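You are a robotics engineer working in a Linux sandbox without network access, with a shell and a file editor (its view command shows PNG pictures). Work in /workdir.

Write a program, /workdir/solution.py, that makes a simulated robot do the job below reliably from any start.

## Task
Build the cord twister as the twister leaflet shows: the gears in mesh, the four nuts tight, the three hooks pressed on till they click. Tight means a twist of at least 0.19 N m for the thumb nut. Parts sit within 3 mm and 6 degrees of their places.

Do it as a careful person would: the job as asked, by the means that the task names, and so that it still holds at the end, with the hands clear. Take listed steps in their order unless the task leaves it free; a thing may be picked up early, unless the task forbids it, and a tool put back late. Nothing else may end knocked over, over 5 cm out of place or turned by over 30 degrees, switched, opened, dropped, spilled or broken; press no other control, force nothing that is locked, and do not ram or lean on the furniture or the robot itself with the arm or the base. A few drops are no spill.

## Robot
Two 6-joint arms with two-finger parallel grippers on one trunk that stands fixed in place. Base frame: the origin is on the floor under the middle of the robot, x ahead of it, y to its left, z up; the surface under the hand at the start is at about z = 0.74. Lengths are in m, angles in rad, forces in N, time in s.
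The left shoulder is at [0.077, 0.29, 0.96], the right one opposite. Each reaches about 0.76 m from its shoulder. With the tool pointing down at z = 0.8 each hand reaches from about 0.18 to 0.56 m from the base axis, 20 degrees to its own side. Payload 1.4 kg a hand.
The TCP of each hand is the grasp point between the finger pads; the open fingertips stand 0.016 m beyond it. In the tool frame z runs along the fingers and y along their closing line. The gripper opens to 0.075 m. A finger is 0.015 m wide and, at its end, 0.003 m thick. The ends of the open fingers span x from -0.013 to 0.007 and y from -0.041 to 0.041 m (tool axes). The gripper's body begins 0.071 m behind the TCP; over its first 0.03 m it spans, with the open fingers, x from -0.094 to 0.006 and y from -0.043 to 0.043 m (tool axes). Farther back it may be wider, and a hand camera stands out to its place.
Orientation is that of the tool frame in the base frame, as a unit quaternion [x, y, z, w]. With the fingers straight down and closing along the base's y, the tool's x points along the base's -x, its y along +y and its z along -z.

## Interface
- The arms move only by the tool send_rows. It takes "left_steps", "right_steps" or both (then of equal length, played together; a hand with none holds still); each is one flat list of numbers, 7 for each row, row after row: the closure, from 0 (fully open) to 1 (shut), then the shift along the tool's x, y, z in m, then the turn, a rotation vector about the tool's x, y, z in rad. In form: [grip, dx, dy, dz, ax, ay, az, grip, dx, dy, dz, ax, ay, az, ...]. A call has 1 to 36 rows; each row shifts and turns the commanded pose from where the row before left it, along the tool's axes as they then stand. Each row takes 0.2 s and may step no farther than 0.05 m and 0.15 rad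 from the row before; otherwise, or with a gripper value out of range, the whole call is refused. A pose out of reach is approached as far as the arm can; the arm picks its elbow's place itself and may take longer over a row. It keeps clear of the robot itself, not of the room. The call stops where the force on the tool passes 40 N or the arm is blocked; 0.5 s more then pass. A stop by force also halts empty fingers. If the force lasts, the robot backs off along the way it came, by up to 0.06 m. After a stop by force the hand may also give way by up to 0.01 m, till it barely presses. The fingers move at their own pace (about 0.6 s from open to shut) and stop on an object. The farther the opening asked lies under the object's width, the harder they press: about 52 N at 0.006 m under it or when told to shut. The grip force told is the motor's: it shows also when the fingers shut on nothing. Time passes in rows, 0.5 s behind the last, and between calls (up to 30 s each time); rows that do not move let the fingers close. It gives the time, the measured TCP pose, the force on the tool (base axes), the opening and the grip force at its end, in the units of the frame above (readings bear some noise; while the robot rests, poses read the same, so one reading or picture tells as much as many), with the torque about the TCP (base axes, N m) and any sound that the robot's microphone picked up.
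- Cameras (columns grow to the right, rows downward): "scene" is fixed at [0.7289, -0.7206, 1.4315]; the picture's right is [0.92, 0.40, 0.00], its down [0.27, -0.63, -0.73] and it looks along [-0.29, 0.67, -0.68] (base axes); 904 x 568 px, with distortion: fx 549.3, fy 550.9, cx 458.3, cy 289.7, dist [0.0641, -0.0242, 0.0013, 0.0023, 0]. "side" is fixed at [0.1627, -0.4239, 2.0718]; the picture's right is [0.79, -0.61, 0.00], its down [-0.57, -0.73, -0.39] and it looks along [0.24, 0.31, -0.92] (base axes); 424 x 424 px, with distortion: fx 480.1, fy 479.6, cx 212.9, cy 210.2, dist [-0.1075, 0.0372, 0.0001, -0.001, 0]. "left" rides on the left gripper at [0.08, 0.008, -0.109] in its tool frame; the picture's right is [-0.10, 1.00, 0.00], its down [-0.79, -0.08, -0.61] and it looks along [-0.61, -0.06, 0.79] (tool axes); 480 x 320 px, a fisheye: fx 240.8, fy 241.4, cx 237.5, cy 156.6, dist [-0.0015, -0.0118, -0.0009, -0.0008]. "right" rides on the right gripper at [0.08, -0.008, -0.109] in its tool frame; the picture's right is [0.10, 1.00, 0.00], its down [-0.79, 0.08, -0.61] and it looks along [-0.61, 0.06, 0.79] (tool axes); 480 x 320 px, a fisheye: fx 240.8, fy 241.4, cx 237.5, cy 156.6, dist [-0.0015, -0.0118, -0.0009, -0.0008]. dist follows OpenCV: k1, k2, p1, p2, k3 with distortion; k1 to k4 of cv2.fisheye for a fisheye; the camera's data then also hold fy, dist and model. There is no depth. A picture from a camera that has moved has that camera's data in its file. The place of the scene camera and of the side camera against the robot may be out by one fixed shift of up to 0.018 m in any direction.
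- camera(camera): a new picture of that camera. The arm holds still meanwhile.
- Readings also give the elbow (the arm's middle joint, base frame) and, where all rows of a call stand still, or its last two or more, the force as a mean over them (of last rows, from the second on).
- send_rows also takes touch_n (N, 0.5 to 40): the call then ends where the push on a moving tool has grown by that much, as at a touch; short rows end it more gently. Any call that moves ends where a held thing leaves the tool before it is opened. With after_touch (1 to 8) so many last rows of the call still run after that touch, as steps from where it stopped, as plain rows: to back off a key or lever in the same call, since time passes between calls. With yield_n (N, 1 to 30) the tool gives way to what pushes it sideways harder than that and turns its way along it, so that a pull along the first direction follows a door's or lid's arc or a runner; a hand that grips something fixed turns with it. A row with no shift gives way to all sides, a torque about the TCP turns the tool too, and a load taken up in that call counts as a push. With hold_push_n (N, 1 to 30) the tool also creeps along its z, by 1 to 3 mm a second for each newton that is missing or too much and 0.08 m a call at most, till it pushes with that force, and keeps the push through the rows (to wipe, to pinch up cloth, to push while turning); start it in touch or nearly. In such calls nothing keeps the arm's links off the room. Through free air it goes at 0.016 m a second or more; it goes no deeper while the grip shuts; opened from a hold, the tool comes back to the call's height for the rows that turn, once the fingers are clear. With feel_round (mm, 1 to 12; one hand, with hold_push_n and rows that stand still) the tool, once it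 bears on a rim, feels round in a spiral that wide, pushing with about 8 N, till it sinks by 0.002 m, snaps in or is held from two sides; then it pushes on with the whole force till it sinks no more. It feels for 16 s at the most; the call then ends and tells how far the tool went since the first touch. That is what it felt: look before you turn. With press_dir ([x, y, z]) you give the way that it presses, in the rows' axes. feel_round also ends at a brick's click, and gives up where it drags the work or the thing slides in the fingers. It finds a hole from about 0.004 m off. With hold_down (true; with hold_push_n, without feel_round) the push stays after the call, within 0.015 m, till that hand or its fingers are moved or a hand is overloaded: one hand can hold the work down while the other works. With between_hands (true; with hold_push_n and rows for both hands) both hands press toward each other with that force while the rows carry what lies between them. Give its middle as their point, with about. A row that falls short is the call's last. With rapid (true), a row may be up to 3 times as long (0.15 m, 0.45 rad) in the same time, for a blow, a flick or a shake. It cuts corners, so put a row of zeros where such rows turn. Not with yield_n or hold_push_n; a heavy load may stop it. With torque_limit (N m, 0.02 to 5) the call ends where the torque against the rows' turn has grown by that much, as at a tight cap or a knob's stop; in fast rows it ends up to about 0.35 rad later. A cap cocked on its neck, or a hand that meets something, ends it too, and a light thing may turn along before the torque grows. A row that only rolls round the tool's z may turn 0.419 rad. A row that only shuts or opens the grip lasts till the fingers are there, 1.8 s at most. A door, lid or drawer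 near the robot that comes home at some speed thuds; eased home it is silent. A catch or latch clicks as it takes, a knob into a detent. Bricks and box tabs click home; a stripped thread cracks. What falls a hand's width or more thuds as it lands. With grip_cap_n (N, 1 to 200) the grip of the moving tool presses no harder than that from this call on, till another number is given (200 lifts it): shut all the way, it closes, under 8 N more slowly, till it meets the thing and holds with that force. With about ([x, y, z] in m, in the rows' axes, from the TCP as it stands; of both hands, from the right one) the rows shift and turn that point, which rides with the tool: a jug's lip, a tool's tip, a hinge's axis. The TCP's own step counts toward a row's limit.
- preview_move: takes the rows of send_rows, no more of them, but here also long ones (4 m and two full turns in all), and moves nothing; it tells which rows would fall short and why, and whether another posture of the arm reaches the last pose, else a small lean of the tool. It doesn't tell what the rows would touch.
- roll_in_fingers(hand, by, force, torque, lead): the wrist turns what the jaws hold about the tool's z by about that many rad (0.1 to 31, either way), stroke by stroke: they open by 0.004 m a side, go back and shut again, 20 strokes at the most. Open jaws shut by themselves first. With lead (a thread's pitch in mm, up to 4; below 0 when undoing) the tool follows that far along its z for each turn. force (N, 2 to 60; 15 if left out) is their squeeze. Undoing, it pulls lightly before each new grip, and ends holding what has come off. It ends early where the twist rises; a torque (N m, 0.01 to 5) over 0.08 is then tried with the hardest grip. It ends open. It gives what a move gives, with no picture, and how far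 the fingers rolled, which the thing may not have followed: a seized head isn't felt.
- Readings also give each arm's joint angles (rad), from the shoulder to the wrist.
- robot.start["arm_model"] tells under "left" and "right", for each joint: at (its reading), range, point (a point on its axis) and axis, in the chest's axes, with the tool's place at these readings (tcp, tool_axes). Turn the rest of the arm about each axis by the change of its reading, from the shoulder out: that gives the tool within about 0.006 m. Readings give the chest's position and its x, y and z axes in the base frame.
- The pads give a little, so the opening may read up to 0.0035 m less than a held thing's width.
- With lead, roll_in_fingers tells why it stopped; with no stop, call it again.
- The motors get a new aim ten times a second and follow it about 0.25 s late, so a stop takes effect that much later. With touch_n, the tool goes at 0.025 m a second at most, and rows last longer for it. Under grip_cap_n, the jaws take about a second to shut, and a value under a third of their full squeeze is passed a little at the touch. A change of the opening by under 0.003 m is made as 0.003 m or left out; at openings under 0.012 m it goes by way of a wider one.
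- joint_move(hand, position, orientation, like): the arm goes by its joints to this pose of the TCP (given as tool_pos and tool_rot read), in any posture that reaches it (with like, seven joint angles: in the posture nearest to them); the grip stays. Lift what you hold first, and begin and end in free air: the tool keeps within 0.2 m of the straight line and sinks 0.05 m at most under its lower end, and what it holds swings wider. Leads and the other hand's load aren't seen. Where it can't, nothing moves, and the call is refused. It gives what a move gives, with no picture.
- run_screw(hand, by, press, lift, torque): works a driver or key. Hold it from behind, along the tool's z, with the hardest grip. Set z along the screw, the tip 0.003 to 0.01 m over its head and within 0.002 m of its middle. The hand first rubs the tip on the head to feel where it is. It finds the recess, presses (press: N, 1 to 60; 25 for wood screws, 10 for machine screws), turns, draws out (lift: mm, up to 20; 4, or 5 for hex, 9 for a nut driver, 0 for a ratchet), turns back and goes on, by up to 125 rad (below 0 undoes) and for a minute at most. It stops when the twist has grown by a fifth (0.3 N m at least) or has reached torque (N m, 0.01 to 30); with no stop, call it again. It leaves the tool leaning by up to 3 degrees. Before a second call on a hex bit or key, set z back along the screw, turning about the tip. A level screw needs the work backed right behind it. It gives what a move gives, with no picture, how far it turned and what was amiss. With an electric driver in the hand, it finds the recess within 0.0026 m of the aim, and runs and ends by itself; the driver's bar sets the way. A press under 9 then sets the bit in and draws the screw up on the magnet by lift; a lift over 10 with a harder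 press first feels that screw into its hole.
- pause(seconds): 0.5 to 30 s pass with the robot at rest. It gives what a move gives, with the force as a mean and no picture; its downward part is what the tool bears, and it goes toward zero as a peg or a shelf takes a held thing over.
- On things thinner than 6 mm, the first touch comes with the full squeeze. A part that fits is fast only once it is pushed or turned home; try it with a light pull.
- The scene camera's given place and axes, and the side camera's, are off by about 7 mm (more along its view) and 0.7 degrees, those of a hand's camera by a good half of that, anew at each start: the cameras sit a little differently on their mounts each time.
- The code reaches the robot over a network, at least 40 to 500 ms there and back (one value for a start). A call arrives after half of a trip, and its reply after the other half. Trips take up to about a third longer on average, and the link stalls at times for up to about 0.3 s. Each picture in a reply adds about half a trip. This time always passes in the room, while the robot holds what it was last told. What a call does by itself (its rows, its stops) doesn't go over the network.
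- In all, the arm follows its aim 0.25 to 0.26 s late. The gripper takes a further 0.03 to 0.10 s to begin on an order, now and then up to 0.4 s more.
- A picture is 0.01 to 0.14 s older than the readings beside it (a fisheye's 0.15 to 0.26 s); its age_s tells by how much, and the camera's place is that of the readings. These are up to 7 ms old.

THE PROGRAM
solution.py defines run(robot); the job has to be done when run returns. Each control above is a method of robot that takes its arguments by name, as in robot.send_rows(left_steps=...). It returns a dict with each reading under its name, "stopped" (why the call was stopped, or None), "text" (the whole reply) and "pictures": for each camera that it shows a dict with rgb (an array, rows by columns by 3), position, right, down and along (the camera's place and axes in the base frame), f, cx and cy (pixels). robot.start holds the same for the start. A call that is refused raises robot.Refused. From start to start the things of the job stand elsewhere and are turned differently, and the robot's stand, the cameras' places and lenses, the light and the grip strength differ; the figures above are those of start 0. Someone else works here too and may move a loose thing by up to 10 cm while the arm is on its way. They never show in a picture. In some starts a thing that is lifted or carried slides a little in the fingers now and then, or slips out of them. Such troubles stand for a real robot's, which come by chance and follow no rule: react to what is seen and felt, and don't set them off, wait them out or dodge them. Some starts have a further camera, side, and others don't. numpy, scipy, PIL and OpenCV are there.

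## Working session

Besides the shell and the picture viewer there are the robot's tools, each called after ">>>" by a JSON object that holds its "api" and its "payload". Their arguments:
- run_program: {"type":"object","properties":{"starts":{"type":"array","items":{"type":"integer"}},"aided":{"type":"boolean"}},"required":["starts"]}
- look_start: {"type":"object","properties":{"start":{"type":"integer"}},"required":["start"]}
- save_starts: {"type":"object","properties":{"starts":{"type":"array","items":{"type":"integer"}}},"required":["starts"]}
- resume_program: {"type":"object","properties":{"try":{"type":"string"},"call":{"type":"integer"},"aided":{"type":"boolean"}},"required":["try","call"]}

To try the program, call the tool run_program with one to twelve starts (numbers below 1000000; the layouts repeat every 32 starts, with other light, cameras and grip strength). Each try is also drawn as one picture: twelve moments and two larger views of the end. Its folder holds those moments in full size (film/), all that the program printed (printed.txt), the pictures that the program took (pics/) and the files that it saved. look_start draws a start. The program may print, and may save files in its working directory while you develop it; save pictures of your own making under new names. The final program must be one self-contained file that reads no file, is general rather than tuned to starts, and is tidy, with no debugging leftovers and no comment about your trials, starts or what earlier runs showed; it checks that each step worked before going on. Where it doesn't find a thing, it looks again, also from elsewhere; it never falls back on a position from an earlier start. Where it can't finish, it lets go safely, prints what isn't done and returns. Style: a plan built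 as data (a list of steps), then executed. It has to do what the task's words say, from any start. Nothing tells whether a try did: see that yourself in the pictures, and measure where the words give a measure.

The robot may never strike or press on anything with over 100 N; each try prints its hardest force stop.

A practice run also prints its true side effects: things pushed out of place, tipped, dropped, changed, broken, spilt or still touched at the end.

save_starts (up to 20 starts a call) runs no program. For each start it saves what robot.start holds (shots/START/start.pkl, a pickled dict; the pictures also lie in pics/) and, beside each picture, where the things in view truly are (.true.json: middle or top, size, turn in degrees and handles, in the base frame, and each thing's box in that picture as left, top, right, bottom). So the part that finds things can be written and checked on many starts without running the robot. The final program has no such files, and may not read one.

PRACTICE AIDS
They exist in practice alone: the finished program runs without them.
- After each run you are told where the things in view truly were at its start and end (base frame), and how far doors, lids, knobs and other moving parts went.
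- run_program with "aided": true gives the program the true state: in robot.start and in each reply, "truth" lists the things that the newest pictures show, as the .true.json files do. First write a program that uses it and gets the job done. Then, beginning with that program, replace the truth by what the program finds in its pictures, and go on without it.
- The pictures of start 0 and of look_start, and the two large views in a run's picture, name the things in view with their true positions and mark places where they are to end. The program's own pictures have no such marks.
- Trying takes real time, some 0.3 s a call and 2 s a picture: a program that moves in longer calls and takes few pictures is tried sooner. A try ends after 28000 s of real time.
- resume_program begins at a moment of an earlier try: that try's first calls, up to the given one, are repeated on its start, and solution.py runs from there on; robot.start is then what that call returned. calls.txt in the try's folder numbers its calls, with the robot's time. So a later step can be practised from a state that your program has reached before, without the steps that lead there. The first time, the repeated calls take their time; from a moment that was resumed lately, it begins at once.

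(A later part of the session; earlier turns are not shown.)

```bash
cd /workdir && cat src/k_cell.py src/m_handle.py src/l_finder.py
```

```text
# ---------------------------------------------------------------- the work cell

class Cell:
    """The two hands and what is known about the bench. level is the height that the hands travel and look above."""

    def __init__(self, robot):
        self.robot = robot
        self.hands = [Hand(robot, "left"), Hand(robot, "right")]
        self.fixtures = [Body(STAND, pose()), Body(TABLE, pose(place=(0.4, 0, PLATE_LEVEL)))]
        self.base, self.parts, self.survey = None, [], []
        self.level = HIGH_LEVEL

    def partner(self, hand):
        return self.hands[hand is self.hands[0]]

    def obstacles(self, hand, skip=()):
        """What the hand has to keep clear of once its partner is out of the way."""
        other = self.partner(hand)
        idle = other.bodies() + other.held() if other.busy else [Body(IDLE_HAND, self.rest_pose(other))]
        return [b for b in self.fixtures + self.parts if not any(b is s for s in skip)] + idle

    def others(self, *skip):
        """The bodies on the bench that may hide something."""
        return [b for b in self.fixtures[3:] + self.parts if not any(b is s for s in skip)]

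    def rest_pose(self, hand):
        return pose(tool_axes(0.5 * np.sign(hand.arm.root[1]), 0), hand.arm.root * [0, 1.42, 0] + [0.28, 0, 0.98])

    def travel(self, hand, goal, rest=2):
        """Takes the hand through free air to the goal, with its partner out of the way unless that is busy."""
        other = self.partner(hand)
        if not other.busy and np.linalg.norm(difference(other.aim, self.rest_pose(other))[:3]) > 0.02:
            if self.way(other, self.rest_pose(other)) is None:
                self.park(hand)
            self.park(other)
        self.move(hand, goal, rest)

    def park(self, hand):
        self.move(hand, self.rest_pose(hand), 1)

    def way(self, hand, goal):
        """Waypoints from where the hand is to the goal, after a step aside if need be; None if there are none."""
        bodies = self.fixtures + self.parts + self.partner(hand).bodies() + self.partner(hand).held()
        balls = hand.balls(max(hand.gap, hand.width), hand.load)
        for aside in (0 * UP, -hand.aim[:3, 2], *unit(ring_marks(0, 0, 0.3, 1)[::2, :3])):
            steps = shifted(hand.aim, np.outer(np.arange(0, 70, 10), aside) * MM)
            gaps = clearance(balls, steps, bodies)
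            if not aside.any() or hand.margin(steps).min() > 0 and gaps.min() > min(gaps[0], 4 * MM) - MM:
                path = route(hand, steps[-1], hand.within_reach(goal), bodies, self.level)
                if path is not None:
                    return [*steps[1:]] * bool(aside.any()) + [*path]
        return None

    def move(self, hand, goal, rest):
        for patience in (1, 2, 5):
            path = self.way(hand, goal)
            if path is None:
                raise Trouble(f"the {hand.side} hand finds no free way")
            stopped = hand.play(path, rest=rest)
            if not stopped and lengths(np.array([hand.frame, hand.aim]), 5 * MM, 1.1 * DEG)[0] < patience:
                return
            if stopped not in (None, "out of reach"):
                break
            hand.anchor()
        raise Trouble(f"the {hand.side} hand did not get to its place: {stopped or 'it lags behind'}")

    def look_from(self, hand, frame):
        self.travel(hand, frame, rest=3)
        return hand.look()

    def overview(self, stations):
        """Pictures of the bench from camera stations (x, y on the hand's own side, tilt)."""
        shots = []
        for hand in self.hands:
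            for x, y, tilt in stations:
                eye = np.array([x, y * np.sign(hand.arm.root[1]), 1.06])
                axes = tool_axes(0.3 * heading(eye - hand.arm.root), tilt * DEG)
                nearer = np.outer(np.arange(0, 0.5, 0.05), (hand.arm.root - eye) * [1, 1, 0])
                frames = pose(axes, eye + nearer - axes @ hand.mount[:3, 3])
                shots.append(self.look_from(hand, frames[np.argmax(hand.margin(frames) > 0.1)]))
        self.survey += shots
        return shots

    def set_base(self, base):
        self.base = base
        self.fixtures[1:] = [Body(shape, base.frame) for shape in (TABLE, MAT, STOPS, RACK, RAILS)]
        self.fixtures += [base, Body(LEAFLET, base.frame @ pose(place=LEAFLET_PLACE - [30 * MM, 0, 0]))]

    def find_station(self):
        """Finds the base and calibrates both arms on it."""
        for hand in self.hands:
            hand.anchor()
        for stations in OVERVIEWS:
            found = [body for body in map(find_base, self.overview(stations)) if body]
            if found:
                break
        else:
            raise Trouble("the base is nowhere to be seen")
        self.set_base(consensus(found))
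        for hand in self.hands[::-1]:
            self.view_base(hand)
        for _ in range(3):
            base, agreeing = calibrate(self.hands, self.survey)
        if agreeing < 5:
            raise Trouble("the views of the base do not agree")
        self.set_base(base)
        self.fixtures[-1] = find_leaflet(base, self.survey)

    def view_base(self, hand, count=8):
        """Takes pictures of the base from postures that differ as much as they can."""
        frames, sights, distances = viewpoints(hand, self.base.frame[:3, 3], np.arange(0.21, 0.46, 0.04))
        balls = hand.balls(OPENING)
        high = lowest_point(balls, frames) > HIGH_LEVEL + 15 * MM
        cost = np.where(high, view_costs(sights, distances, 60 * DEG), np.inf)
        frames = frames[np.argsort(cost)[:max(60, np.sum(cost < cost.min() + 1.6))]]
        frames = frames[clearance(balls, frames, self.obstacles(hand)) > 35 * MM]
        joints, chosen = hand.joints(frames), [0]
        while len(chosen) < min(2 * count, len(frames)):
            apart = np.linalg.norm((joints[:, None] - joints[chosen]) * [2, 1, 1, 1, 1, 0.5], axis=2)
            chosen.append(int(apart.min(1).argmax()))
        seen = 0
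        for k in sorted(chosen[:count], key=lambda k: joints[k, 5]) + chosen[count:]:
            if seen < count:
                self.survey.append(self.look_from(hand, frames[k]))
                seen += find_base(self.survey[-1]) is not None

    def look_at(self, target, distance, elevation=55, unlike=(), skip=()):
        """A picture of the target, from another side than the shots unlike."""
        hand, frame = self.viewpoint(target, distance, elevation, [shot.eye for shot in unlike], 40, skip)
        shot = self.look_from(hand, frame)
        shot.blockers += hand.held()
        return shot

    def viewpoint(self, target, distance, elevation, eyes, apart, skip=()):
        """A hand that is not busy and its pose for a clear view of the target, at about the distance and elevation.

        The line of sight is to be apart by so many degrees from those of the eyes. The bodies skip may hide the target.
        """
        options = []
        probes = target + box(*np.array([(-10, -10, -2), (10, 10, 6)]) * MM)
        screens = [b for b in self.others(*skip) if b.distance(target[None], 0.1)[0] < 0.1]
        screens += [Body(hand_shape(hand.width), hand.frame) for hand in self.hands if hand.busy]
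        for hand in [hand for hand in self.hands if not hand.busy]:
            frames, sights, distances = viewpoints(hand, target, distance + np.arange(0, 0.3, 0.03), sides=(-20, 0, 20))
            balls, bodies = hand.balls(OPENING, hand.load), self.obstacles(hand)
            room = (30 if self.partner(hand).busy else 18) * MM
            cost = view_costs(sights, distances, elevation * DEG)
            cost += 0.15 * abs(hand.joints(frames) - hand.joints(hand.aim)).sum(1)
            if self.partner(hand).busy:
                cost -= 2.2 * np.log(1.05 - self.partner(hand).hidden_share(sights))
            for eye in eyes:
                cost += 0.075 * np.maximum(apart - np.arccos(abs(sights @ unit(target - eye)).clip(0, 1)) / DEG, 0)
            order = np.argsort(np.where(lowest_point(balls, frames) > self.level, cost, np.inf))[:900]
            free = (k for piece in np.array_split(order, 15) if len(piece)
                    for k in piece[clearance(balls, frames[piece], bodies) > room])
            for k in itertools.islice(free, 60):
                eye = target - distances[k] * sights[k]
                hidden = np.any([b.hides(eye, probes) for b in screens + hand.held(frames[k])], 0)
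                options.append((cost[k] + 6 * np.mean(hidden), hand, frames[k]))
                if not np.any(hidden):
                    break
        if not options:
            raise Trouble("no camera can be brought to look there")
        return min(options, key=lambda option: option[0])[1:]


LOW_LEVEL, HIGH_LEVEL = 0.806, 0.85
OVERVIEWS = [[(0.22, 0.38, -12), (0.40, 0.40, 12), (0.40, 0.12, 12), (0.22, 0.12, -12)],
             [(0.25, 0.25, -10), (0.33, 0.50, 0), (0.46, 0.27, 22), (0.33, 0.02, 5)]]


# ---------------------------------------------------------------- picking up and setting down

def carried(tool, old, new, teeth=0):
    """The tool pose that stands to a round part at the frame new as it stood to it at the frame old."""
    rotation = turn(align(old[:3, 2], new[:3, 2]))
    if teeth:
        spin = heading(new[:3, :3].T @ rotation @ old[:3, 0])
        rotation = turn(-wrap(spin, 2 * np.pi / teeth) * new[:3, 2]) @ rotation
    return pose(rotation, new[:3, 3] - rotation @ old[:3, 3]) @ tool


class Handler(Finder):
    """Picks parts up and sets them down, watching them with the hand cameras."""

    def pick(self, part, move):
        hand, kind = move.hand, part.kind

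        def grasp(body):
            tool = carried(move.pick, part.frame, body.frame, kind.teeth * kind.meshes)
            return tool if hand.margin(tool) > 0 else pose(move.pick[:3, :3], tool[:3, 3])

        hand.gap = move.width + SPARE_GAP
        self.travel(hand, shifted(move.pick, HOVER * move.pick_way), rest=3)
        seen, score, _ = track(part, hand.look(), self.others(part))
        if score > LEAST_FIT and np.linalg.norm((seen.middle - part.middle)[:2]) > 8 * MM:
            self.parts[self.parts.index(part)] = self.settled(kind, seen)
            raise Trouble(f"the {kind.name} lies elsewhere than it seemed to")
        part.unsure = True
        if score < LEAST_FIT:
            raise Trouble(f"the {kind.name} is not where it was")
        hand.exit = shifted(grasp(seen), HOVER * move.pick_way)
        for steps in ((33, 26, 19, 14), (9, 4, 0)):
            hand.go([shifted(grasp(seen), s * MM * move.pick_way) for s in steps], rest=3)
            closer, score, share = track(Body(part.shape, seen.frame, seen.doubt + spread(0.6 * MM, 0.2 * DEG)),
                                         hand.look(), self.others(part))
            if score < 0.6 * LEAST_FIT and share > 0.4:
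                raise Trouble(f"the {kind.name} is not between the fingers")
            seen = closer if score > LEAST_FIT else seen
        hand.settle(grasp(seen), 1.2 * MM, 2)
        before = inverse(hand.frame) @ seen.frame
        for squeeze in (7 if move.width > THIN else 200, 200):
            hand.set_gap(0, rest=2, grip_cap_n=squeeze)
        if abs(hand.width + 1.5 * MM - move.width) > 3 * MM:
            found = hand.width
            hand.set_gap(max(move.width, found) + SPARE_GAP)
            raise Trouble(f"the fingers closed to {found / MM:.0f} mm on the {kind.name}")
        self.take(hand, part, before)
        load = hand.balls(hand.width, hand.load)[len(hand.balls(hand.width)):]
        lifts = shifted(hand.aim, np.outer([35, 50, 65], UP) * MM)
        hand.exit = lifts[np.argmax(clearance(load, lifts, self.others()) > 3 * MM)]
        hand.withdraw()
        self.inspect(hand, hand.look())

    def take(self, hand, part, frame):
        """Notes the part as held. The pads centre it and bring its axis into their plane."""
        axis = frame[:3, 2] * [1, 0, 1]
        nearest = frame[:3, 3] - frame[:3, 2] * (frame[:3, 3] @ frame[:3, 2])
        frame = shifted(swung(frame, nearest, align(frame[:3, 2], axis)), [0, -nearest[1], 0])
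        doubt = spread(np.array([0.8, 0.3, 0.8]) * MM, np.array([0.5, 1.5, 0.5]) * DEG)
        hand.load = Body(part.shape, frame, doubt + spin_doubt(frame, (3 if part.kind.teeth else 20) * DEG))
        hand.part, hand.grip, hand.clicked = part, hand.width, False
        self.parts.remove(part)

    def inspect(self, hand, shot):
        """Brings the pose of the held part up to date; it may have slid or turned between the pads."""
        if hand.width < hand.grip - 4 * MM:
            raise Trouble(f"the {hand.part.kind.name} has slipped from the fingers")
        load, view = hand.load, shot.from_tool()
        if hand.part.kind is LID and abs(unit(load.frame[:3, 3] - view.eye) @ load.frame[:3, 2]) < 0.15:
            return
        others = [Body(b.shape, inverse(shot.tool) @ b.frame) for b in self.others()]
        doubt = load.doubt + spread(np.array([0.3, 0.05, 0.3]) * MM, 0.3 * DEG) + spin_doubt(load.frame, 1.5 * DEG)
        rolls = np.radians([0, -2.5, 2.5, -5, 5] if hand.part.kind is LID else [0])
        found = [track(Body(load.shape, load.frame @ pose(about("z", roll)), doubt), view, others) for roll in rolls]
        best, score, _ = max(found, key=lambda entry: view.evidence(entry[0], others))
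        if score < 1.3 * GOOD_FIT:
            doubt = doubt + spread(np.array([3, 0.1, 3]) * MM, np.array([1, 5, 1]) * DEG)
            to_beat = 1.2 * view.evidence(best, others) + 3
            for frame in [swung(best.frame, 5 * MM * UP, [0, angle, 0]) for angle in np.radians([0, -10, 10, -22, 22])]:
                body, slid_score, _ = track(Body(load.shape, frame, doubt), view, others)
                evidence = view.evidence(body, others) * (1 - 0.3 * abs(difference(body.frame, load.frame)[4]))
                if evidence > to_beat:
                    best, score, to_beat = body, slid_score, evidence
        if score > 0.8 * LEAST_FIT:
            hand.load = best
        if hand.part.kind is THUMB_NUT:
            other_way_up = track(Body(NUT, best.frame @ pose(FLIPPED, 2 * THUMB_NUT.core), doubt), view, others)[0]
            if view.evidence(other_way_up, others) > 1.2 * view.evidence(best, others) + 3.5:
                hand.load = other_way_up
                raise Trouble("the nut is the other way up")

    def let_go(self, hand, way):
        """Opens the fingers and leaves the part along the way."""
        part = hand.part
        part.frame, part.unsure = hand.frame @ hand.load.frame, True
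        hand.load, hand.part, hand.raking = None, None, False
        self.parts.append(part)
        hand.exit = shifted(hand.aim, HOVER * way)
        hand.set_gap(hand.grip + 1.5 * MM + SPARE_GAP, rest=1)
        hand.withdraw()

    def set_down(self, hand, tool, way):
        """Lowers the part to where the tool pose has it, till the bench bears it."""
        self.travel(hand, shifted(tool, 14 * MM * UP))
        hand.exit = hand.aim
        hand.lower(tool[2, 3] - 14 * MM)
        hand.ease()
        self.let_go(hand, way)

    def advance(self, part, move):
        """Picks the part up, and sets it down anew unless the move is the last of its chain. Tells whether it is."""
        hand = move.hand
        hand.tried.append(move.pick)
        self.pick(part, move)
        hand.tried[-1] = move.put
        if not move.final:
            self.set_down(hand, carried(move.put, move.put @ hand.load.frame, move.goal), move.put_way)
            hand.tried.pop()
            self.look_anew(part)
        return move.final

    def free_spots(self, *skip):
        """Roomy places on the mat: the handiest one for each hand, and for both."""
        x, y = grid(np.arange(-175, 100, 12), np.arange(-290, 291, 12))
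        points = self.on_bench(np.c_[x, y], -30)
        room = np.min([body.distance(points + 12 * MM * UP, 0.12) for body in self.others(*skip)], 0)
        strain = np.array([abs(np.linalg.norm((points - hand.arm.root)[:, :2], axis=1) - 0.4) for hand in self.hands])
        costs = [reach / 0.1 + 4 * (1 - room / 0.12) ** 2 + 9 * (room < 35 * MM) for reach in (*strain, strain.max(0))]
        spots = []
        for cost in costs:
            if all(np.linalg.norm(points[cost.argmin()] - spot) > 30 * MM for spot in spots):
                spots.append(points[cost.argmin()])
        return spots

    def put_away(self, hand):
        """Sets the held part down on a free spot, in whatever way the hand can. The cover goes back to its rails."""
        kind, spots = hand.part.kind, self.free_spots()
        gentle = [frame for spot in spots for frame in resting_frames(kind, spot)[0]]
        turns = about("z", np.radians(np.arange(0, 360, 20))) @ tool_axes(0, np.radians([[0], [25], [50]]))
        attitudes_in_hand = turns.reshape(-1, 3, 3) @ hand.load.frame[:3, :3]
        anyhow = [laid_on(kind.shape, axes, spot) for spot in spots for axes in attitudes_in_hand]
        if kind is LID:
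            on_rails = self.base.frame @ pose(place=RAILS.middle * [1, 1, 0] + RAILS.high * UP)
            gentle, anyhow = [hand.part.frame], spins(on_rails)
        for frames in (gentle, anyhow):
            stances = Stances([hand], kind, np.array(frames), inverse(hand.load.frame)[None], np.array([hand.grip]))
            stances.check(np.arange(len(stances.cost)), self.obstacles)
            if np.isfinite(stances.cost).any():
                best = stances.cost.argmin()
                return self.set_down(hand, stances.tools[best], stances.ways[best])
        raise Trouble(f"there is no place to set the {kind.name} down")

    def free_hands(self):
        """Brings both hands into free air with nothing in them."""
        for hand in self.hands:
            if hand.part and hand.width < hand.grip - 4 * MM:
                self.let_go(hand, UP)
            if not hand.part and hand.gap < MM:
                hand.set_gap(hand.width + STROKE_GAP, grip_cap_n=200)
            hand.withdraw()
            if hand.part:
                self.inspect(hand, hand.look())
                self.put_away(hand)

    def regain(self):
        """Frees the hands and finds every part that is missing or may have moved."""
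        self.free_hands()
        for part in [part for part in self.parts if part.unsure]:
            self.look_anew(part)
        for kind in KINDS:
            self.find_again(kind)


# ---------------------------------------------------------------- taking stock

SWEEP = [(-170, 300), (100, 300), (140, 170), (140, 50), (-170, 80), (-170, -80), (140, -50), (140, -170), (20, -330),
         (-170, -320)]
LEAST_FIT, GOOD_FIT = 0.3, 0.43


class Finder(Cell):
    """Finds the loose parts: first their places on a chart of the bench, then their poses from close by."""

    def missing(self, kind):
        known = self.parts + [hand.part for hand in self.hands if hand.part]
        return max(0, kind.count - sum(part.kind is kind for part in known))

    def beware(self):
        """Keeps the hands above the height that the parts not yet found may have."""
        self.level = HIGH_LEVEL if self.missing(DRIVE) or self.missing(PINION) else LOW_LEVEL

    def on_bench(self, places, z):
        return apply(self.base.frame, np.c_[places, np.full(len(places), z)] * MM)

    def sweep(self, targets, elevation):
        return [self.look_at(target, 0.24, elevation) for target in targets]

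    def take_stock(self):
        self.beware()
        self.survey += self.sweep(self.on_bench(SWEEP, -30), 75)
        self.fixtures += Chart(self.base, self.survey, self.others(), 20 * MM).cloth()
        for kind in KINDS:
            homes = self.on_bench(RACK_HOLES, 0) if kind is PINION else []
            self.search(kind, self.survey, homes)
        self.survey = []
        for kind in KINDS:
            self.find_again(kind)

    def find_again(self, kind, place=None):
        """Finds the missing parts of the kind, around the place or else anywhere on the bench."""
        self.beware()
        if place is not None:
            self.search(kind, self.sweep(place + 70 * MM * ring_marks(0, 0, 0, 1)[::3, :3], 70))
        for elevation, strict in ((75, 1), (55, 0.85)):
            if self.missing(kind):
                self.search(kind, self.sweep(self.on_bench(SWEEP + [(0, 0)], -30), elevation), strict=strict)
        if self.missing(kind):
            raise Trouble(f"a {kind.name} is nowhere to be seen")

    def search(self, kind, shots, homes=(), strict=1, more=0):
        """Examines the homes and what looks like the kind in the shots, till the missing parts and more are found."""
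        for home in homes:
            self.examine(kind, home)
        wanted = self.missing(kind) + more
        if wanted:
            screens = [body for body in self.fixtures[:1] + self.others() if (kind, body.shape) != (LID, RAILS)]
            chart = Chart(self.base, shots, screens, kind.height)
            for place in chart.places(kind)[:wanted + 5]:
                taken = any(np.linalg.norm(part.middle[:2] - place[:2]) < 16 * MM for part in self.parts)
                if wanted and not taken:
                    wanted -= self.examine(kind, place, strict=strict)

    def supports(self, kind, place):
        """The heights of what a part of the kind may rest on at the place, the likeliest first."""
        if kind is PINION and np.linalg.norm((self.on_bench(RACK_HOLES, 0) - place)[:, :2], axis=1).min() < 10 * MM:
            return [PLATE_LEVEL - 4 * MM]
        levels = [PLATE_LEVEL + RAILS.high[2]] if kind is LID else []
        for body in self.fixtures + self.parts:
            if body.shape in (TABLE, MAT, RACK, BASE, COVER):
                slab, local = body.shape.corners[0], apply(inverse(body.frame), place)
                if np.all((local > slab.min(0))[:2] & (local < slab.max(0))[:2]):
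                    levels.append(body.frame[2, 3] + slab[:, 2].max())
        return sorted(levels or [TABLE_LEVEL], reverse=True)[:1 + (kind is LID)]

    def examine(self, kind, place, last=None, strict=1):
        """Looks at the place from two sides, and notes the part of the kind there. last is a frame it may have."""
        levels = self.supports(kind, place)
        target = np.r_[place[:2], levels[0] + kind.height]
        distance, shots = max(0.16, 0.11 + 1.5 * kind.shape.radius), []
        guesses = [] if last is None else [last]
        for count in (2, 3):
            while len(shots) < count:
                shots.append(self.look_at(target, distance, unlike=shots))
            found = [follow(kind, Body(kind.shape, frame, spread(4 * MM, 5 * DEG)), shots, self.others())
                     for frame in guesses]
            for level in levels:
                if all(score < kind.proof for _, score in found[len(guesses):]):
                    found.append(identify(kind, np.r_[target[:2], level + kind.height], level, shots, self.others()))
            body, score = likeliest(found, shots, self.others())
            if not 0.6 * LEAST_FIT < score < 1.2 * kind.proof:
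                break
            guesses, target = [body.frame], body.middle
        if score < strict * kind.proof:
            return False
        self.parts.append(self.settled(kind, body))
        self.beware()
        return True

    def settled(self, kind, body):
        """The part at the body's pose, laid on what bears it."""
        axis, frame, lean = body.frame[:3, 2], body.frame, 4 * DEG
        tilt = min(np.radians(kind.tilts), key=lambda tilt: abs(tilt - np.arccos(axis[2])))
        if abs(tilt - np.arccos(axis[2])) < min(7 * DEG, 4 * MM / kind.shape.radius):
            flat = np.r_[np.sin(tilt) * unit(axis[:2]), np.cos(tilt)]
            frame, lean = swung(frame, body.middle, align(axis, flat)), 0.7 * DEG
        skin = apply(frame, kind.shape.skin)
        feet = skin if lean > DEG else [np.r_[apply(frame, kind.core)[:2], skin[:, 2].min()]]
        sink = [min(foot[2] - np.array(self.supports(kind, foot)), key=abs) for foot in feet]
        doubt = spread(np.array([3, 3, 3.5]) * MM, [lean, lean, 3 * DEG]) + spin_doubt(frame, 5 * DEG)
        return Part(kind, shifted(frame, -min(sink) * (abs(min(sink)) < 8 * MM) * UP), doubt)

    def look_anew(self, part):
        """Finds a part that may have moved."""
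        self.parts.remove(part)
        self.beware()
        if not self.examine(part.kind, part.middle, part.frame):
            self.find_again(part.kind, part.middle)
```

```bash
cd /workdir && cat dev/h.py | head -220; cat dev/lg.sh
```

```text
# full-plan harness with logs and checkpoints. set RESUME={start:(try,step)} / STOP before exec
exec(open('/workdir/dev/rt.py').read())
START=int(os.getcwd().split('start')[-1])
def _things(r):
    t=r.last_truth;return t['things'] if isinstance(t,dict) else (t or [])
def nearest_truth(r,kind,c):
    T=[t for t in _things(r) if KINDS_BY.get(t['name']) is kind]
    if not T: return 'no truth'
    t=min(T,key=lambda t:np.linalg.norm(np.array(t['centre'])-c));return f"TRUE {mm(np.array(t['centre'])-c,0)} tilt {t['tilt']} yaw {t['yaw']}"
def wrapfn(owner,name,after=None,before=None,quiet=False):
    f=getattr(owner,name)
    def g(*a,**k):
        if before: before(*a,**k)
        v=VERBOSE[0];t0=time.process_time()
        if quiet: VERBOSE[0]=0
        try: r=f(*a,**k)
        finally: VERBOSE[0]=v
        if after: after(r,time.process_time()-t0,*a,**k)
        return r
    g.__name__=f.__name__;g.__qualname__=f.__qualname__;g.__module__=f.__module__;setattr(owner,name,g)
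def ov(shot,body,others,tag):
    n=len(TRACKS);TRACKS.append(0);os.makedirs('ov',exist_ok=True)
    half=min(200,int(max(body.shape.radius*1.3,.03)*240/np.linalg.norm(body.middle-shot.eye)));z=max(2,int(round(150/half)))
    im=draw(shot,[body],z,others,centre=body.middle,half=half,gamma=.75);cv2.putText(im,f'{n} {tag}',(3,14),0,.5,(0,255,255));cv2.imwrite(f'ov/{n:03d}.jpg',im);return n
def tiltof(T): return round(float(np.degrees(np.arctan2(-T[2,0],-T[2,2]))))
def _id(r,t,kind,place,level,shots,others):
    n=[ov(s,_track(Body(kind.shape,r[0].frame,spread(.003,.01)),s,others)[0],others,f'id {r[1]:.2f}') for s in shots]
    os.makedirs('id',exist_ok=True);dump((kind,place,level,shots,others,_things(ROBOT[0])),f'id/{n[0]:03d}.pkl')
    say(f'  IDENT ov{n} {kind.name} at {mm(r[0].middle,0)} asked {mm(place,0)} sc {r[1]:.2f} tilt {dg(np.arccos(r[0].frame[2,2]),0)} head {dg(heading(r[0].frame[:3,2]),0)} {t:.1f}s',nearest_truth(ROBOT[0],kind,r[0].middle))
wrapfn(M,'identify',_id,quiet=True);wrapfn(M,'follow',quiet=True)
def _pm(m,t,hands,part,goals,spots,obs,dis=None):
    if spots or goals[0][0] is not part.frame or not is_easy(m): say(f'  PLAN {part.kind.name} at {mm(part.middle,0)} spots {len(spots)} {t:.1f}s ->',m and f'{m.hand.side} cost {m.cost:.1f} w {m.width*1e3:.0f} tilt {tiltof(m.pick)}>{tiltof(m.put)} final {m.final} to {mm(m.goal[:3,3],0)}')
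wrapfn(M,'plan_move',_pm)
_ins={}
def _insb(c,hand,shot):
    _ins['f']=hand.load.frame;os.makedirs('ins',exist_ok=True);dump((hand.load,hand.part.kind,shot,c.others(),_things(ROBOT[0])),f'ins/{len(TRACKS):03d}.pkl')
def _insa(r,t,c,hand,shot):
    v=shot.from_tool();o=[Body(b.shape,inverse(shot.tool)@b.frame) for b in c.others()];sc,sh=v.match(hand.load,o)
    say(f'  INSPECT ov{ov(v,hand.load,o,"held")} sc {sc:.2f} sh {sh:.2f} moved {pdiff(hand.load.frame,_ins["f"])} at {mm(hand.load.frame[:3,3])} tilt {dg(np.arccos((shot.tool@hand.load.frame)[2,2]))}',nearest_truth(ROBOT[0],hand.part.kind,apply(shot.tool,hand.load.middle)))
wrapfn(M.Handler,'inspect',_insa,_insb,quiet=True)
def _ga(r,t,c,part,seat,shot,high):
    B=_sb[0];_l=max(LASTT[-9 if part.kind.teeth>1 else -3:],key=lambda e:e[1]);_lt=((inverse(B)@_l[0].frame)[:3,3]-seat.place,_l[1]);b=Body(part.shape,B@inverse(c.base.frame)@part.frame)
    say(f'  GAUGE ov{ov(shot,b,c.others(part),"gauge")} {part.kind.name} {r} h {mm(_lt[0][2])} sc {_lt[1]:.2f}/ {shot.match(b,c.others(part))[0]:.2f}',nearest_truth(ROBOT[0],part.kind,part.middle))
wrapfn(M.Builder,'gauge',_ga,quiet=True)
_sb=[None]
def _sba(r,t,c,shot): _sb[0]=r.frame;say('  SIGHT',pdiff(r.frame,c.base.frame),mm(np.sqrt(np.diag(r.doubt))[:3]))
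wrapfn(M.Builder,'sight_base',_sba,quiet=True)
def _wa(r,t,c,h,s):
    o=c.partner(h);e=apply(o.frame,o.mount[:3,3]);e1=apply(h.frame,h.mount[:3,3]);m=h.held()[0].middle;NOTE.append('W' if r else 'noW')
    say(f'  WATCH {r} {t:.1f}s dist {mm(np.linalg.norm(m-e),0)} elev {dg(np.arcsin(unit(e-m)[2]),0)} apart {dg(np.arccos(unit(e-m)@unit(e1-m)),0)}')
wrapfn(M.Builder,'watch',_wa)
wrapfn(M.Builder,'cross_check',before=lambda c,h,s,b,shot:(os.makedirs('cc',exist_ok=True),dump((c,h.side,s,b,shot),f'cc/{len(TRACKS):03d}.pkl'),say('  CROSS')))
wrapfn(M.Builder,'sight_seat',lambda r,t,c,s,shot:s.kind is STRAND_HOOK and say('  SHAFT',pdiff(r,_sb[0])),quiet=True)
wrapfn(M.Builder,'plan_strokes',lambda r,t,c,n:say(f'  STROKES {r[0].side} tilt {tiltof(r[1])} at {mm(r[1][:3,3])} {dg(r[2])}..{dg(r[3])} {t:.1f}s'))
wrapfn(M.Builder,'line_up',lambda r,t,c,h,s,tool,height,w:say('  LINED',pdiff(h.frame,r)))
wrapfn(M.Builder,'slide_on',lambda r,t,c,h,s,tool,rest:say('  SLID',r,pdiff(h.frame,tool),'rest',mm(rest)))
wrapfn(M.Builder,'click_on',lambda r,t,c,h,tool:(say('  CLICK',r,pdiff(h.frame,tool)),NOTE.append('snap' if r else 'JAM')))
wrapfn(M.Builder,'enter',lambda r,t,c,h,rim:(say('  ENTER',r,pdiff(h.frame@h.load.frame,rim@h.load.frame),'F',h.force),NOTE.append(h.part.kind.name[-3:] if r else 'x')))
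def _pp(P,t,c,p,*hyp): f=P.pusher and (P.pusher,P.start,P.shift);say(f'  PUSH{"?"*len(hyp[:1])} worth {mm(P.worth,0)} {p.kind.name} at {mm(apply(inverse(c.base.frame),p.middle),0)} {t:.0f}s',f and f'{f[0].hand.side} gap {f[0].gap} tilt {dg(np.arccos(-f[1][2,2]),0)} q {dg(f[0].hand.joints(f[1]),0)} by {mm(f[2],0)} rod {f[0].hand.load and dg(np.arccos((f[1]@f[0].hand.load.frame)[2,2]),0)}')
wrapfn(M.Fetcher,'push',before=lambda c,p,P:P.pusher and (NOTE.append('rake' if P.pusher.hand.part else 'push'),say('  DO PUSH')))
wrapfn(M,'plan_push',_pp)
_easef=M.Hand.ease
def _ease(h):
    if h.load is not None: say('  EASE F',h.force,'axis',dg((h.frame@h.load.frame)[:2,2]),'z',mm((h.frame@h.load.frame)[:3,3]))
    _easef(h)
_ease.__name__='ease';M.Hand.ease=_ease
wrapfn(M.Builder,'jiggle',before=lambda c,h,r,t:(say('  JIGGLE',mm(r)),NOTE.append('jig')))
_lowf=M.Hand.lower
def _low(h,bottom,step=.0025,line=None):
    if line is None: return _lowf(h,bottom,step)
    tr=[];go=h.go
    def g(*a,**k): go(*a,**k);tr.append(difference(h.frame@h.load.frame,line@h.load.frame))
    h.go=g
    try: r=_lowf(h,bottom,step,line)
    finally: del h.go
    fr=[d for d in tr if d[2]>-.001] or tr[:1]
    say(f'  TAP {h.part.kind.name} {"blocked" if r else "IN"} free {mm(fr[-1][:3])} {dg(fr[-1][3:])} end {mm(tr[-1][:3])} tilt {tiltof(h.frame)}');return r
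_low.__name__='lower';M.Hand.lower=_low
ROBOT=[None];NOTE=[]
def _print(*a): say('!!!',*a);print(f'#{ROBOT[0].n}',*a)
M.print=_print
def run(robot):
    t0=time.time();res=globals().get('RESUME',{}).get(START);VERBOSE[0]=2
    if res:
        d=f'/workdir/runs/{res[0]}_start{START}';n=int([l for l in open(d+'/log.txt') if l.startswith(f'== checkpoint {res[1]} ')][-1].split()[4])
        robot=Spy(robot,n);builder,k=undump(f'{d}/cp_{res[1]}.pkl',robot),res[1]
        plan=builder.plan
        for h in builder.hands: h.__dict__.setdefault('raking',False)
    else:
        robot=Spy(robot);builder=Builder(robot);plan=builder.plan=[s for s in M.make_plan() if not globals().get('SKIP',lambda n:False)(s[0])];k=0
    ROBOT[0]=robot
    try:
        if 'experiment' in globals(): return experiment(robot,builder,plan)
        while plan and k<globals().get('STOP',99):
            dump(builder,f'cp_{k}.pkl');say(f'== checkpoint {k} call {robot.n} {plan[0][0]} real {time.time()-t0:.0f} cpu {time.process_time():.0f} MB {__import__("resource").getrusage(0).ru_maxrss//1024}')
            if not M.carry_out(builder,*plan[0]): break
            plan.pop(0);k+=1
        dump(builder,f'cp_{k}e.pkl');say(f'== checkpoint {k}e call {robot.n}')
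        M.carry_out(builder,'clear',M.clear_hands)
    except Exception:
        say(traceback.format_exc());print(traceback.format_exc().split('\n')[-2:])
    print('left',len(plan),plan and plan[0][0],' '.join(NOTE),f'calls {robot.n} real {time.time()-t0:.0f} cpu {time.process_time():.0f} MB {__import__("resource").getrusage(0).ru_maxrss//1024}')
#!/bin/bash
# lg.sh run_start from_cp to_cp [width]
awk -v a="== checkpoint $2 " -v b="== checkpoint $3 " 'index($0,a)==1{p=1} index($0,b)==1{p=0} p' /workdir/runs/$1/log.txt | grep -v "^#" | sed 's/  */ /g; s/\[ /[/g; s/ \]/]/g' | cut -c1-${4:-170}
```

```bash
cd /workdir && bash dev/lg.sh 040_start84 17 18 150 | grep -v "SIGHT\|EASE" | head -90
```

```text
== checkpoint 17 call 652 press hook 1 on real 1038 cpu 110 MB 488
 PLAN hook at [525. 298. 756.] spots 0 0.4s -> None
 PLAN hook at [321. 99. 750.] spots 0 0.8s -> None
 PLAN hook at [461. 406. 748.] spots 0 0.6s -> left cost 3.1 w 17 tilt -40>75 final True to [582. 69. 822.]
 track122 HOOK sc 0.62 sh 1.00 moved [-1.2 1.9 0.6]mm [-1. 3.4 3.2]deg sd [0.2 0.3 2.] at [472.1 394.6 757.4]
 track123 HOOK sc 0.60 sh 0.97 moved [0.1 0.2 -0.2]mm [0.4 -0.2 0.1]deg sd [0.2 0.3 1.5] at [472.2 394.9 757.2]
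 track124 HOOK sc 0.58 sh 1.00 moved [-0.4 0.5 0.]mm [-0. -0.1 0.1]deg sd [0.2 0.2 1.2] at [471.8 395.3 757.2]
 INSPECT ov125 sc 0.77 sh 0.62 moved [-1.1 -0.1 -1.2]mm [-0.2 -1.4 0.1]deg at [7.1 -0.1 15.1] tilt 111.2 TRUE [2. -4. -1.] tilt 112 yaw -133.0
 INSPECT ov126 sc 0.91 sh 0.33 moved [0.1 0. 0.3]mm [-0.1 0.1 -0.1]deg at [7.2 -0.1 15.3] tilt 0.6 TRUE [-1. -5. 2.] tilt 1 yaw 80.0
 SHAFT [0. 0. 0.]mm [0. 0. 0.]deg
 LINED [1.3 -0.1 20.6]mm [0.2 0.5 0.3]deg
 TAP hook blocked free [-0. 0.7 -0.5] [0.2 0. 0.] end [2. -0.8 -2.5] tilt 74
 ENTER True [-0.1 -1.5 -5.6]mm [-0.3 -0.2 -0.3]deg F [0.5 0. -0.6]
 CLICK False [4. 1.2 3.1]mm [0.3 -3.2 0.5]deg
 WATCH True 0.3s dist 290.0 elev 34.0 apart 110.0
 INSPECT ov127 sc 0.94 sh 0.15 moved [0. 0. 0.1]mm [-0. 0.1 -0.]deg at [7.2 -0.1 15.4] tilt 0.6 TRUE [-1. -5. 2.] tilt 1 yaw 80.0
 SHAFT [0. 0. 0.]mm [0. 0. 0.]deg
 CROSS
 SHAFT [-0.3 0.1 0.]mm [0. 0. 0.]deg
 INSPECT ov128 sc 0.71 sh 0.63 moved [0.7 0.1 -1.]mm [0.2 0.2 0.]deg at [8. -0. 14.4] tilt 0.7 TRUE [-3. -2. 2.] tilt 1 yaw 80.0
 LINED [-0.2 -0.1 19.6]mm [0. 0.1 0.]deg
 TAP hook IN free [-0.1 0.4 0.5] [-0.1 0.1 0.1] end [0.1 -0.4 -7.5] tilt 74
 ENTER True [0.1 -0.4 -6.]mm [0. 0.1 0.]deg F [-1.1 0.6 0.2]
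 CLICK False [2.5 1.1 1.8]mm [0.6 -2.4 1.2]deg
 INSPECT ov129 sc 0.87 sh 0.21 moved [0.1 -0. 0.]mm [-0.4 0.1 -0.1]deg at [8. -0. 14.4] tilt 0.1 TRUE [0. -4. 2.] tilt 1 yaw 80.0
 SHAFT [0. 0. 0.]mm [0. 0. 0.]deg
 CROSS
 SHAFT [0. 0. 0.]mm [0. 0. 0.]deg
 INSPECT ov130 sc 0.70 sh 0.59 moved [0.4 0.1 -0.7]mm [-0.2 0.4 -0.1]deg at [8.4 0.1 13.7] tilt 0.3 TRUE [-2. -2. 2.] tilt 1 yaw 80.0
 LINED [-0.3 -0.8 19.9]mm [-0.1 0.4 0.2]deg
 TAP hook IN free [-0.1 -0.2 -0.] [0. 0.7 0.2] end [0.4 0.1 -7.6] tilt 74
 ENTER True [0.4 0.1 -6.1]mm [-0.1 0.6 0.1]deg F [1. -0.5 1.1]
 CLICK False [1.4 1.8 1.7]mm [-0.1 -1.6 0.9]deg
 INSPECT ov131 sc 0.93 sh 0.15 moved [0.1 0.1 0.1]mm [-0. 0. -0.]deg at [8.6 0.2 13.8] tilt 0.5 TRUE [1. -5. 2.] tilt 1 yaw 80.0
 SHAFT [0. 0. 0.]mm [0. 0. 0.]deg
 CROSS
 SHAFT [0. 0. 0.]mm [0. 0. 0.]deg
 INSPECT ov132 sc 0.70 sh 0.59 moved [0.2 -0.1 0.]mm [-0.1 0.2 0.1]deg at [8.8 0.1 13.8] tilt 0.6 TRUE [-2. -3. 2.] tilt 1 yaw 80.0
 LINED [0.4 -0. 19.8]mm [-0. 0.5 0.1]deg
 TAP hook blocked free [-0.1 -0.7 0.8] [0.1 0.6 0.1] end [0.8 -0.7 -4.1] tilt 74
 ENTER True [-2.1 0.3 -7.8]mm [0.2 0.9 0.3]deg F [-0.5 1. -0.4]
 CLICK False [0.9 0.8 0.7]mm [0.2 -0.7 1.]deg
 INSPECT ov133 sc 0.86 sh 0.19 moved [-0.2 -0.1 -0.1]mm [-0.2 -0. -0.]deg at [8.6 -0. 13.7] tilt 0.3 TRUE [1. -6. 3.] tilt 1 yaw 80.0
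 SHAFT [0. 0. 0.]mm [0. 0. 0.]deg
 CROSS
 SHAFT [-0.4 0. 0.]mm [0. 0. 0.]deg
 INSPECT ov134 sc 0.67 sh 0.60 moved [-0. -0.2 0.3]mm [-0.3 0.5 -0.1]deg at [8.6 -0.2 14.1] tilt 0.6 TRUE [-2. -3. 2.] tilt 1 yaw 80.0
 LINED [0.3 -0.9 20.6]mm [-0.1 0.7 0.2]deg
 TAP hook IN free [-0.2 0.4 0.3] [-0.3 0.9 0.2] end [1.8 -0.8 -8.4] tilt 75
 ENTER True [1.8 -0.8 -6.9]mm [-0.6 0.1 0.2]deg F [-1.2 -0.3 0.5]
 CLICK False [1.3 0.7 2.2]mm [-0.3 -2.3 1.2]deg
 INSPECT ov135 sc 0.91 sh 0.15 moved [-0.2 -0. -0.1]mm [-0.1 -0.1 -0.2]deg at [8.4 -0.2 14.] tilt 0.7 TRUE [-0. -5. 3.] tilt 1 yaw 80.0
 SHAFT [0. 0. 0.]mm [0. 0. 0.]deg
 CROSS
 SHAFT [-0.3 0. 0.]mm [0. 0. 0.]deg
 INSPECT ov136 sc 0.65 sh 0.60 moved [0.1 0. -0.2]mm [0.2 0.3 0.1]deg at [8.5 -0.2 13.8] tilt 0.7 TRUE [-2. -3. 2.] tilt 1 yaw 80.0
 LINED [-0.3 -1.2 21.3]mm [-0.3 0.6 0.2]deg
 TAP hook blocked free [0.1 0.5 -0.4] [-0.3 0.5 0.2] end [3.4 -1.3 -3.2] tilt 76
 ENTER True [-0.4 -2.8 -6.4]mm [-0.9 0.7 -0.4]deg F [-1.2 0.8 0.5]
 CLICK False [1.9 0.2 1.9]mm [-1.2 -1.1 -0.1]deg
 INSPECT ov137 sc 0.93 sh 0.15 moved [-0.1 -0. -0.]mm [-0. -0. -0.1]deg at [8.4 -0.2 13.8] tilt 0.7 TRUE [1. -5. 3.] tilt 1 yaw 79.0
 SHAFT [0. 0. 0.]mm [0. 0. 0.]deg
 CROSS
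 SHAFT [0. 0. 0.]mm [0. 0. 0.]deg
 INSPECT ov138 sc 0.66 sh 0.59 moved [-0. 0.3 -0.5]mm [0.1 -0.1 0.1]deg at [8.4 0.1 13.2] tilt 0.5 TRUE [-2. -2. 2.] tilt 1 yaw 79.0
 LINED [-0.3 -0.1 20.3]mm [-0.3 0.4 -0.1]deg
 TAP hook IN free [0.6 0.2 -0.3] [-0.3 0.6 -0.3] end [-0.7 0. -7.5] tilt 74
 ENTER True [-0.7 0. -6.]mm [-0.3 0.6 -0.3]deg F [-0.1 0.6 0.3]
 CLICK False [1.4 1.3 2.7]mm [0.2 -2.4 1.2]deg
 INSPECT ov139 sc 0.86 sh 0.16 moved [0.3 0.1 0.1]mm [-0.1 0.1 0.1]deg at [8.7 0.2 13.3] tilt 0.1 TRUE [1. -5. 2.] tilt 0 yaw 79.0
 SHAFT [0. 0. 0.]mm [0. 0. 0.]deg
 CROSS
 SHAFT [0. 0. 0.]mm [0. 0. 0.]deg
 INSPECT ov140 sc 0.74 sh 0.59 moved [0.1 -0.1 0.]mm [-0.1 0.3 0.1]deg at [8.8 0.2 13.4] tilt 0.4 TRUE [-2. -2. 2.] tilt 0 yaw 79.0
 LINED [0.6 -0.1 21.5]mm [-0.1 0.5 0.1]deg
 TAP hook blocked free [0.5 -0.5 -0.6] [0. 0.7 0.] end [2.1 -1.8 -2.7] tilt 76
 ENTER False [5.9 -4.2 -1.6]mm [-2.1 -2.7 0.1]deg F [-3.2 0.3 3.9]
 INSPECT ov141 sc 0.00 sh 0.00 moved [0. 0. 0.]mm [0. 0. 0.]deg at [8.8 0.2 13.4] tilt 0.3 TRUE [2. -4. 3.] tilt 0 yaw 80.0
 SHAFT [0. 0. 0.]mm [0. 0. 0.]deg
 CROSS
 SHAFT [0. 0. 0.]mm [0. 0. 0.]deg
 INSPECT ov142 sc 0.77 sh 0.62 moved [-0.9 -0. 0.9]mm [0.6 -0.7 0.2]deg at [7.9 0.1 14.3] tilt 0.9 TRUE [-2. -2. 2.] tilt 0 yaw 80.0
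 LINED [0.3 0.4 20.7]mm [-0.1 0.1 -0.1]deg
 TAP hook IN free [-0.4 -0.6 1.5] [0.1 0.3 -0.2] end [2.7 -1. -7.] tilt 75
 ENTER True [2.7 -1. -5.5]mm [-0.4 -0.9 0.2]deg F [-0.8 0.7 1.9]
 CLICK False [2.4 1.9 3.7]mm [-0.6 -3.3 1.1]deg
!!! press hook 1 on: the hook does not go into its place
 INSPECT ov143 sc 0.93 sh 0.15 moved [0.2 0.1 0.1]mm [0.1 0. 0.2]deg at [8.1 0.2 14.3] tilt 0.7 TRUE [0. -5. 2.] tilt 1 yaw 79.0
 IDENT ov[144, 145] hook at [372. -11. 756.] asked [368. -8. 756.] sc 0.65 tilt 91.0 head -40.0 3.2s TRUE [-1. -3. 1.] tilt 90 yaw 50.0
 PLAN hook at [372. -11. 757.] spots 0 0.4s -> right cost 1.7 w 17 tilt -25>65 final True to [582. 69. 822.]
```

```bash
cd /workdir && awk '/== checkpoint 17 /{p=1} /== checkpoint 18 /{p=0} p' runs/040_start84/log.txt | awk '/ENTER True/{c++} c==2' | cut -c1-200 | head -40
```

```text
  ENTER True [ 0.1 -0.4 -6. ]mm [0.  0.1 0. ]deg F [-1.1  0.6  0.2]
#709 t=1150.8 send_rows l 3  p=[571.7  65.9 838.8] F=[-1.6, 0.0, 1.2] T=[0.01, 0.0, -0.01] w=16.8 g=49.8 
#710 t=1152.0 send_rows l 3  p=[572.5  65.9 838.6] F=[-0.4, 0.8, 1.6] T=[-0.03, 0.01, 0.03] w=16.8 g=50.3 
#711 t=1153.2 send_rows l 3  p=[573.   65.9 838.2] F=[-3.3, 2.8, 4.4] T=[-0.02, 0.14, -0.13] w=16.8 g=49.9 
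#712 t=1154.3 send_rows l 3  p=[572.5  66.7 837.3] F=[-1.8, 1.6, 5.9] T=[0.05, 0.23, -0.13] w=16.8 g=49.9 
#713 t=1155.7 send_rows l 4  p=[572.6  67.3 836.7] F=[0.8, -1.7, 6.8] T=[0.08, 0.12, -0.06] w=16.8 g=49.8 
#714 t=1157.1 send_rows l 4  p=[571.6  65.7 835.3] F=[-2.2, 2.4, 9.8] T=[0.01, 0.3, -0.19] w=16.8 g=50.3 
#715 t=1158.5 send_rows l 4  p=[571.   66.3 834. ] F=[0.5, -0.8, 11.0] T=[0.04, 0.28, -0.13] w=16.8 g=50.3 
#716 t=1159.8 send_rows l 4  p=[569.7  66.5 832.5] F=[1.6, -0.6, 11.9] T=[0.08, 0.39, -0.03] w=16.8 g=50.0 
#717 t=1161.2 send_rows l 4  p=[570.   66.7 830.5] F=[-2.2, 0.5, 16.7] T=[-0.01, 0.49, -0.17] w=16.8 g=49.6 
#718 t=1162.4 send_rows l 3  p=[568.7  66.8 828.8] F=[-2.1, 2.1, 20.6] T=[-0.01, 0.64, -0.3] w=16.8 g=49.6 
#719 t=1163.6 send_rows l 3  p=[568.3  68.  828.6] F=[-0.7, 1.2, 18.4] T=[-0.01, 0.65, -0.36] w=16.8 g=50.2 
#720 t=1164.9 send_rows l 4  p=[568.2  69.2 826.4] F=[-1.5, 0.9, 23.0] T=[0.06, 0.8, -0.37] w=16.8 g=49.8 
#721 t=1166.1 send_rows l 3  p=[568.2  69.9 825. ] F=[-2.3, 1.3, 23.6] T=[-0.02, 0.76, -0.35] w=16.8 g=49.9 
#722 t=1167.5 send_rows l 4  p=[566.9  70.2 820.6] F=[0.1, -0.3, 24.5] T=[0.11, 0.8, -0.27] w=16.8 g=50.0 
#723 t=1168.8 send_rows l 4  p=[566.5  70.  819.3] F=[-0.9, 1.3, 28.0] T=[0.12, 0.95, -0.24] w=16.8 g=50.4 
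#724 t=1170.0 send_rows l 3  p=[566.5  70.9 818.4] F=[-5.7, 3.8, 33.9] T=[0.01, 1.06, -0.57] w=16.8 g=49.8 
  EASE F [-5.7  3.8 33.9] axis [-0.3 -0.7] z [578.6  72.3 811.8]
#725 t=1173.4 send_rows l 14  p=[573.6  68.  837.5] F=[-8.2, 4.4, 7.6] T=[-0.06, 0.32, -0.46] w=16.8 g=50.3 
  CLICK False [2.5 1.1 1.8]mm [ 0.6 -2.4  1.2]deg
#726 t=1175.3 send_rows l 7  p=[571.3  66.3 856.7] F=[0.2, 0.4, -0.5] T=[-0.03, -0.01, -0.03] w=16.8 g=50.1 
#727 camera left
  INSPECT ov129 sc 0.87 sh 0.21 moved [ 0.1 -0.   0. ]mm [-0.4  0.1 -0.1]deg at [ 8.  -0.  14.4] tilt 0.1 TRUE [ 0. -4.  2.] tilt 1 yaw 80.0
  SIGHT [-2.8  0.6 -0.9]mm [ 0.  -0.   0.1]deg [0.5 1.1 0.1]
  SHAFT [0. 0. 0.]mm [0. 0. 0.]deg
#728 camera right
  CROSS
  SIGHT [ 0.9 -2.1 -0.2]mm [ 0.1 -0.1  0.3]deg [0.2 0.6 0.6]
  SHAFT [0. 0. 0.]mm [0. 0. 0.]deg
  INSPECT ov130 sc 0.70 sh 0.59 moved [ 0.4  0.1 -0.7]mm [-0.2  0.4 -0.1]deg at [ 8.4  0.1 13.7] tilt 0.3 TRUE [-2. -2.  2.] tilt 1 yaw 80.0
  LINED [-0.3 -0.8 19.9]mm [-0.1  0.4  0.2]deg
#729 t=1177.3 send_rows l 3  p=[571.8  67.3 855.1] F=[-1.1, 0.6, 0.6] T=[0.01, 0.03, 0.0] w=16.8 g=49.7 
#730 t=1178.4 send_rows l 3  p=[570.4  67.2 851.7] F=[-0.7, 0.3, 0.2] T=[0.02, 0.0, 0.0] w=16.8 g=49.9 
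#731 t=1179.6 send_rows l 3  p=[570.2  67.3 849.9] F=[-0.9, 0.1, 0.1] T=[-0.01, 0.03, -0.02] w=16.8 g=50.0 
#732 t=1180.8 send_rows l 3  p=[570.5  66.7 847.8] F=[-1.6, 0.9, 0.7] T=[0.03, 0.01, 0.04] w=16.8 g=49.7 
#733 t=1182.0 send_rows l 3  p=[571.2  66.7 845. ] F=[-0.6, -0.3, 0.4] T=[0.0, -0.02, 0.01] w=16.8 g=50.4 
#734 t=1183.1 send_rows l 3  p=[571.1  66.7 842.9] F=[-1.3, 0.7, 0.6] T=[-0.01, -0.01, -0.01] w=16.8 g=50.0 
#735 t=1184.3 send_rows l 3  p=[570.9  67.  840.3] F=[1.0, -0.5, 1.1] T=[0.05, 0.02, -0.01] w=16.8 g=50.1 
  TAP hook IN free [-0.1 -0.2 -0. ] [0.  0.7 0.2] end [ 0.4  0.1 -7.6] tilt 74
```

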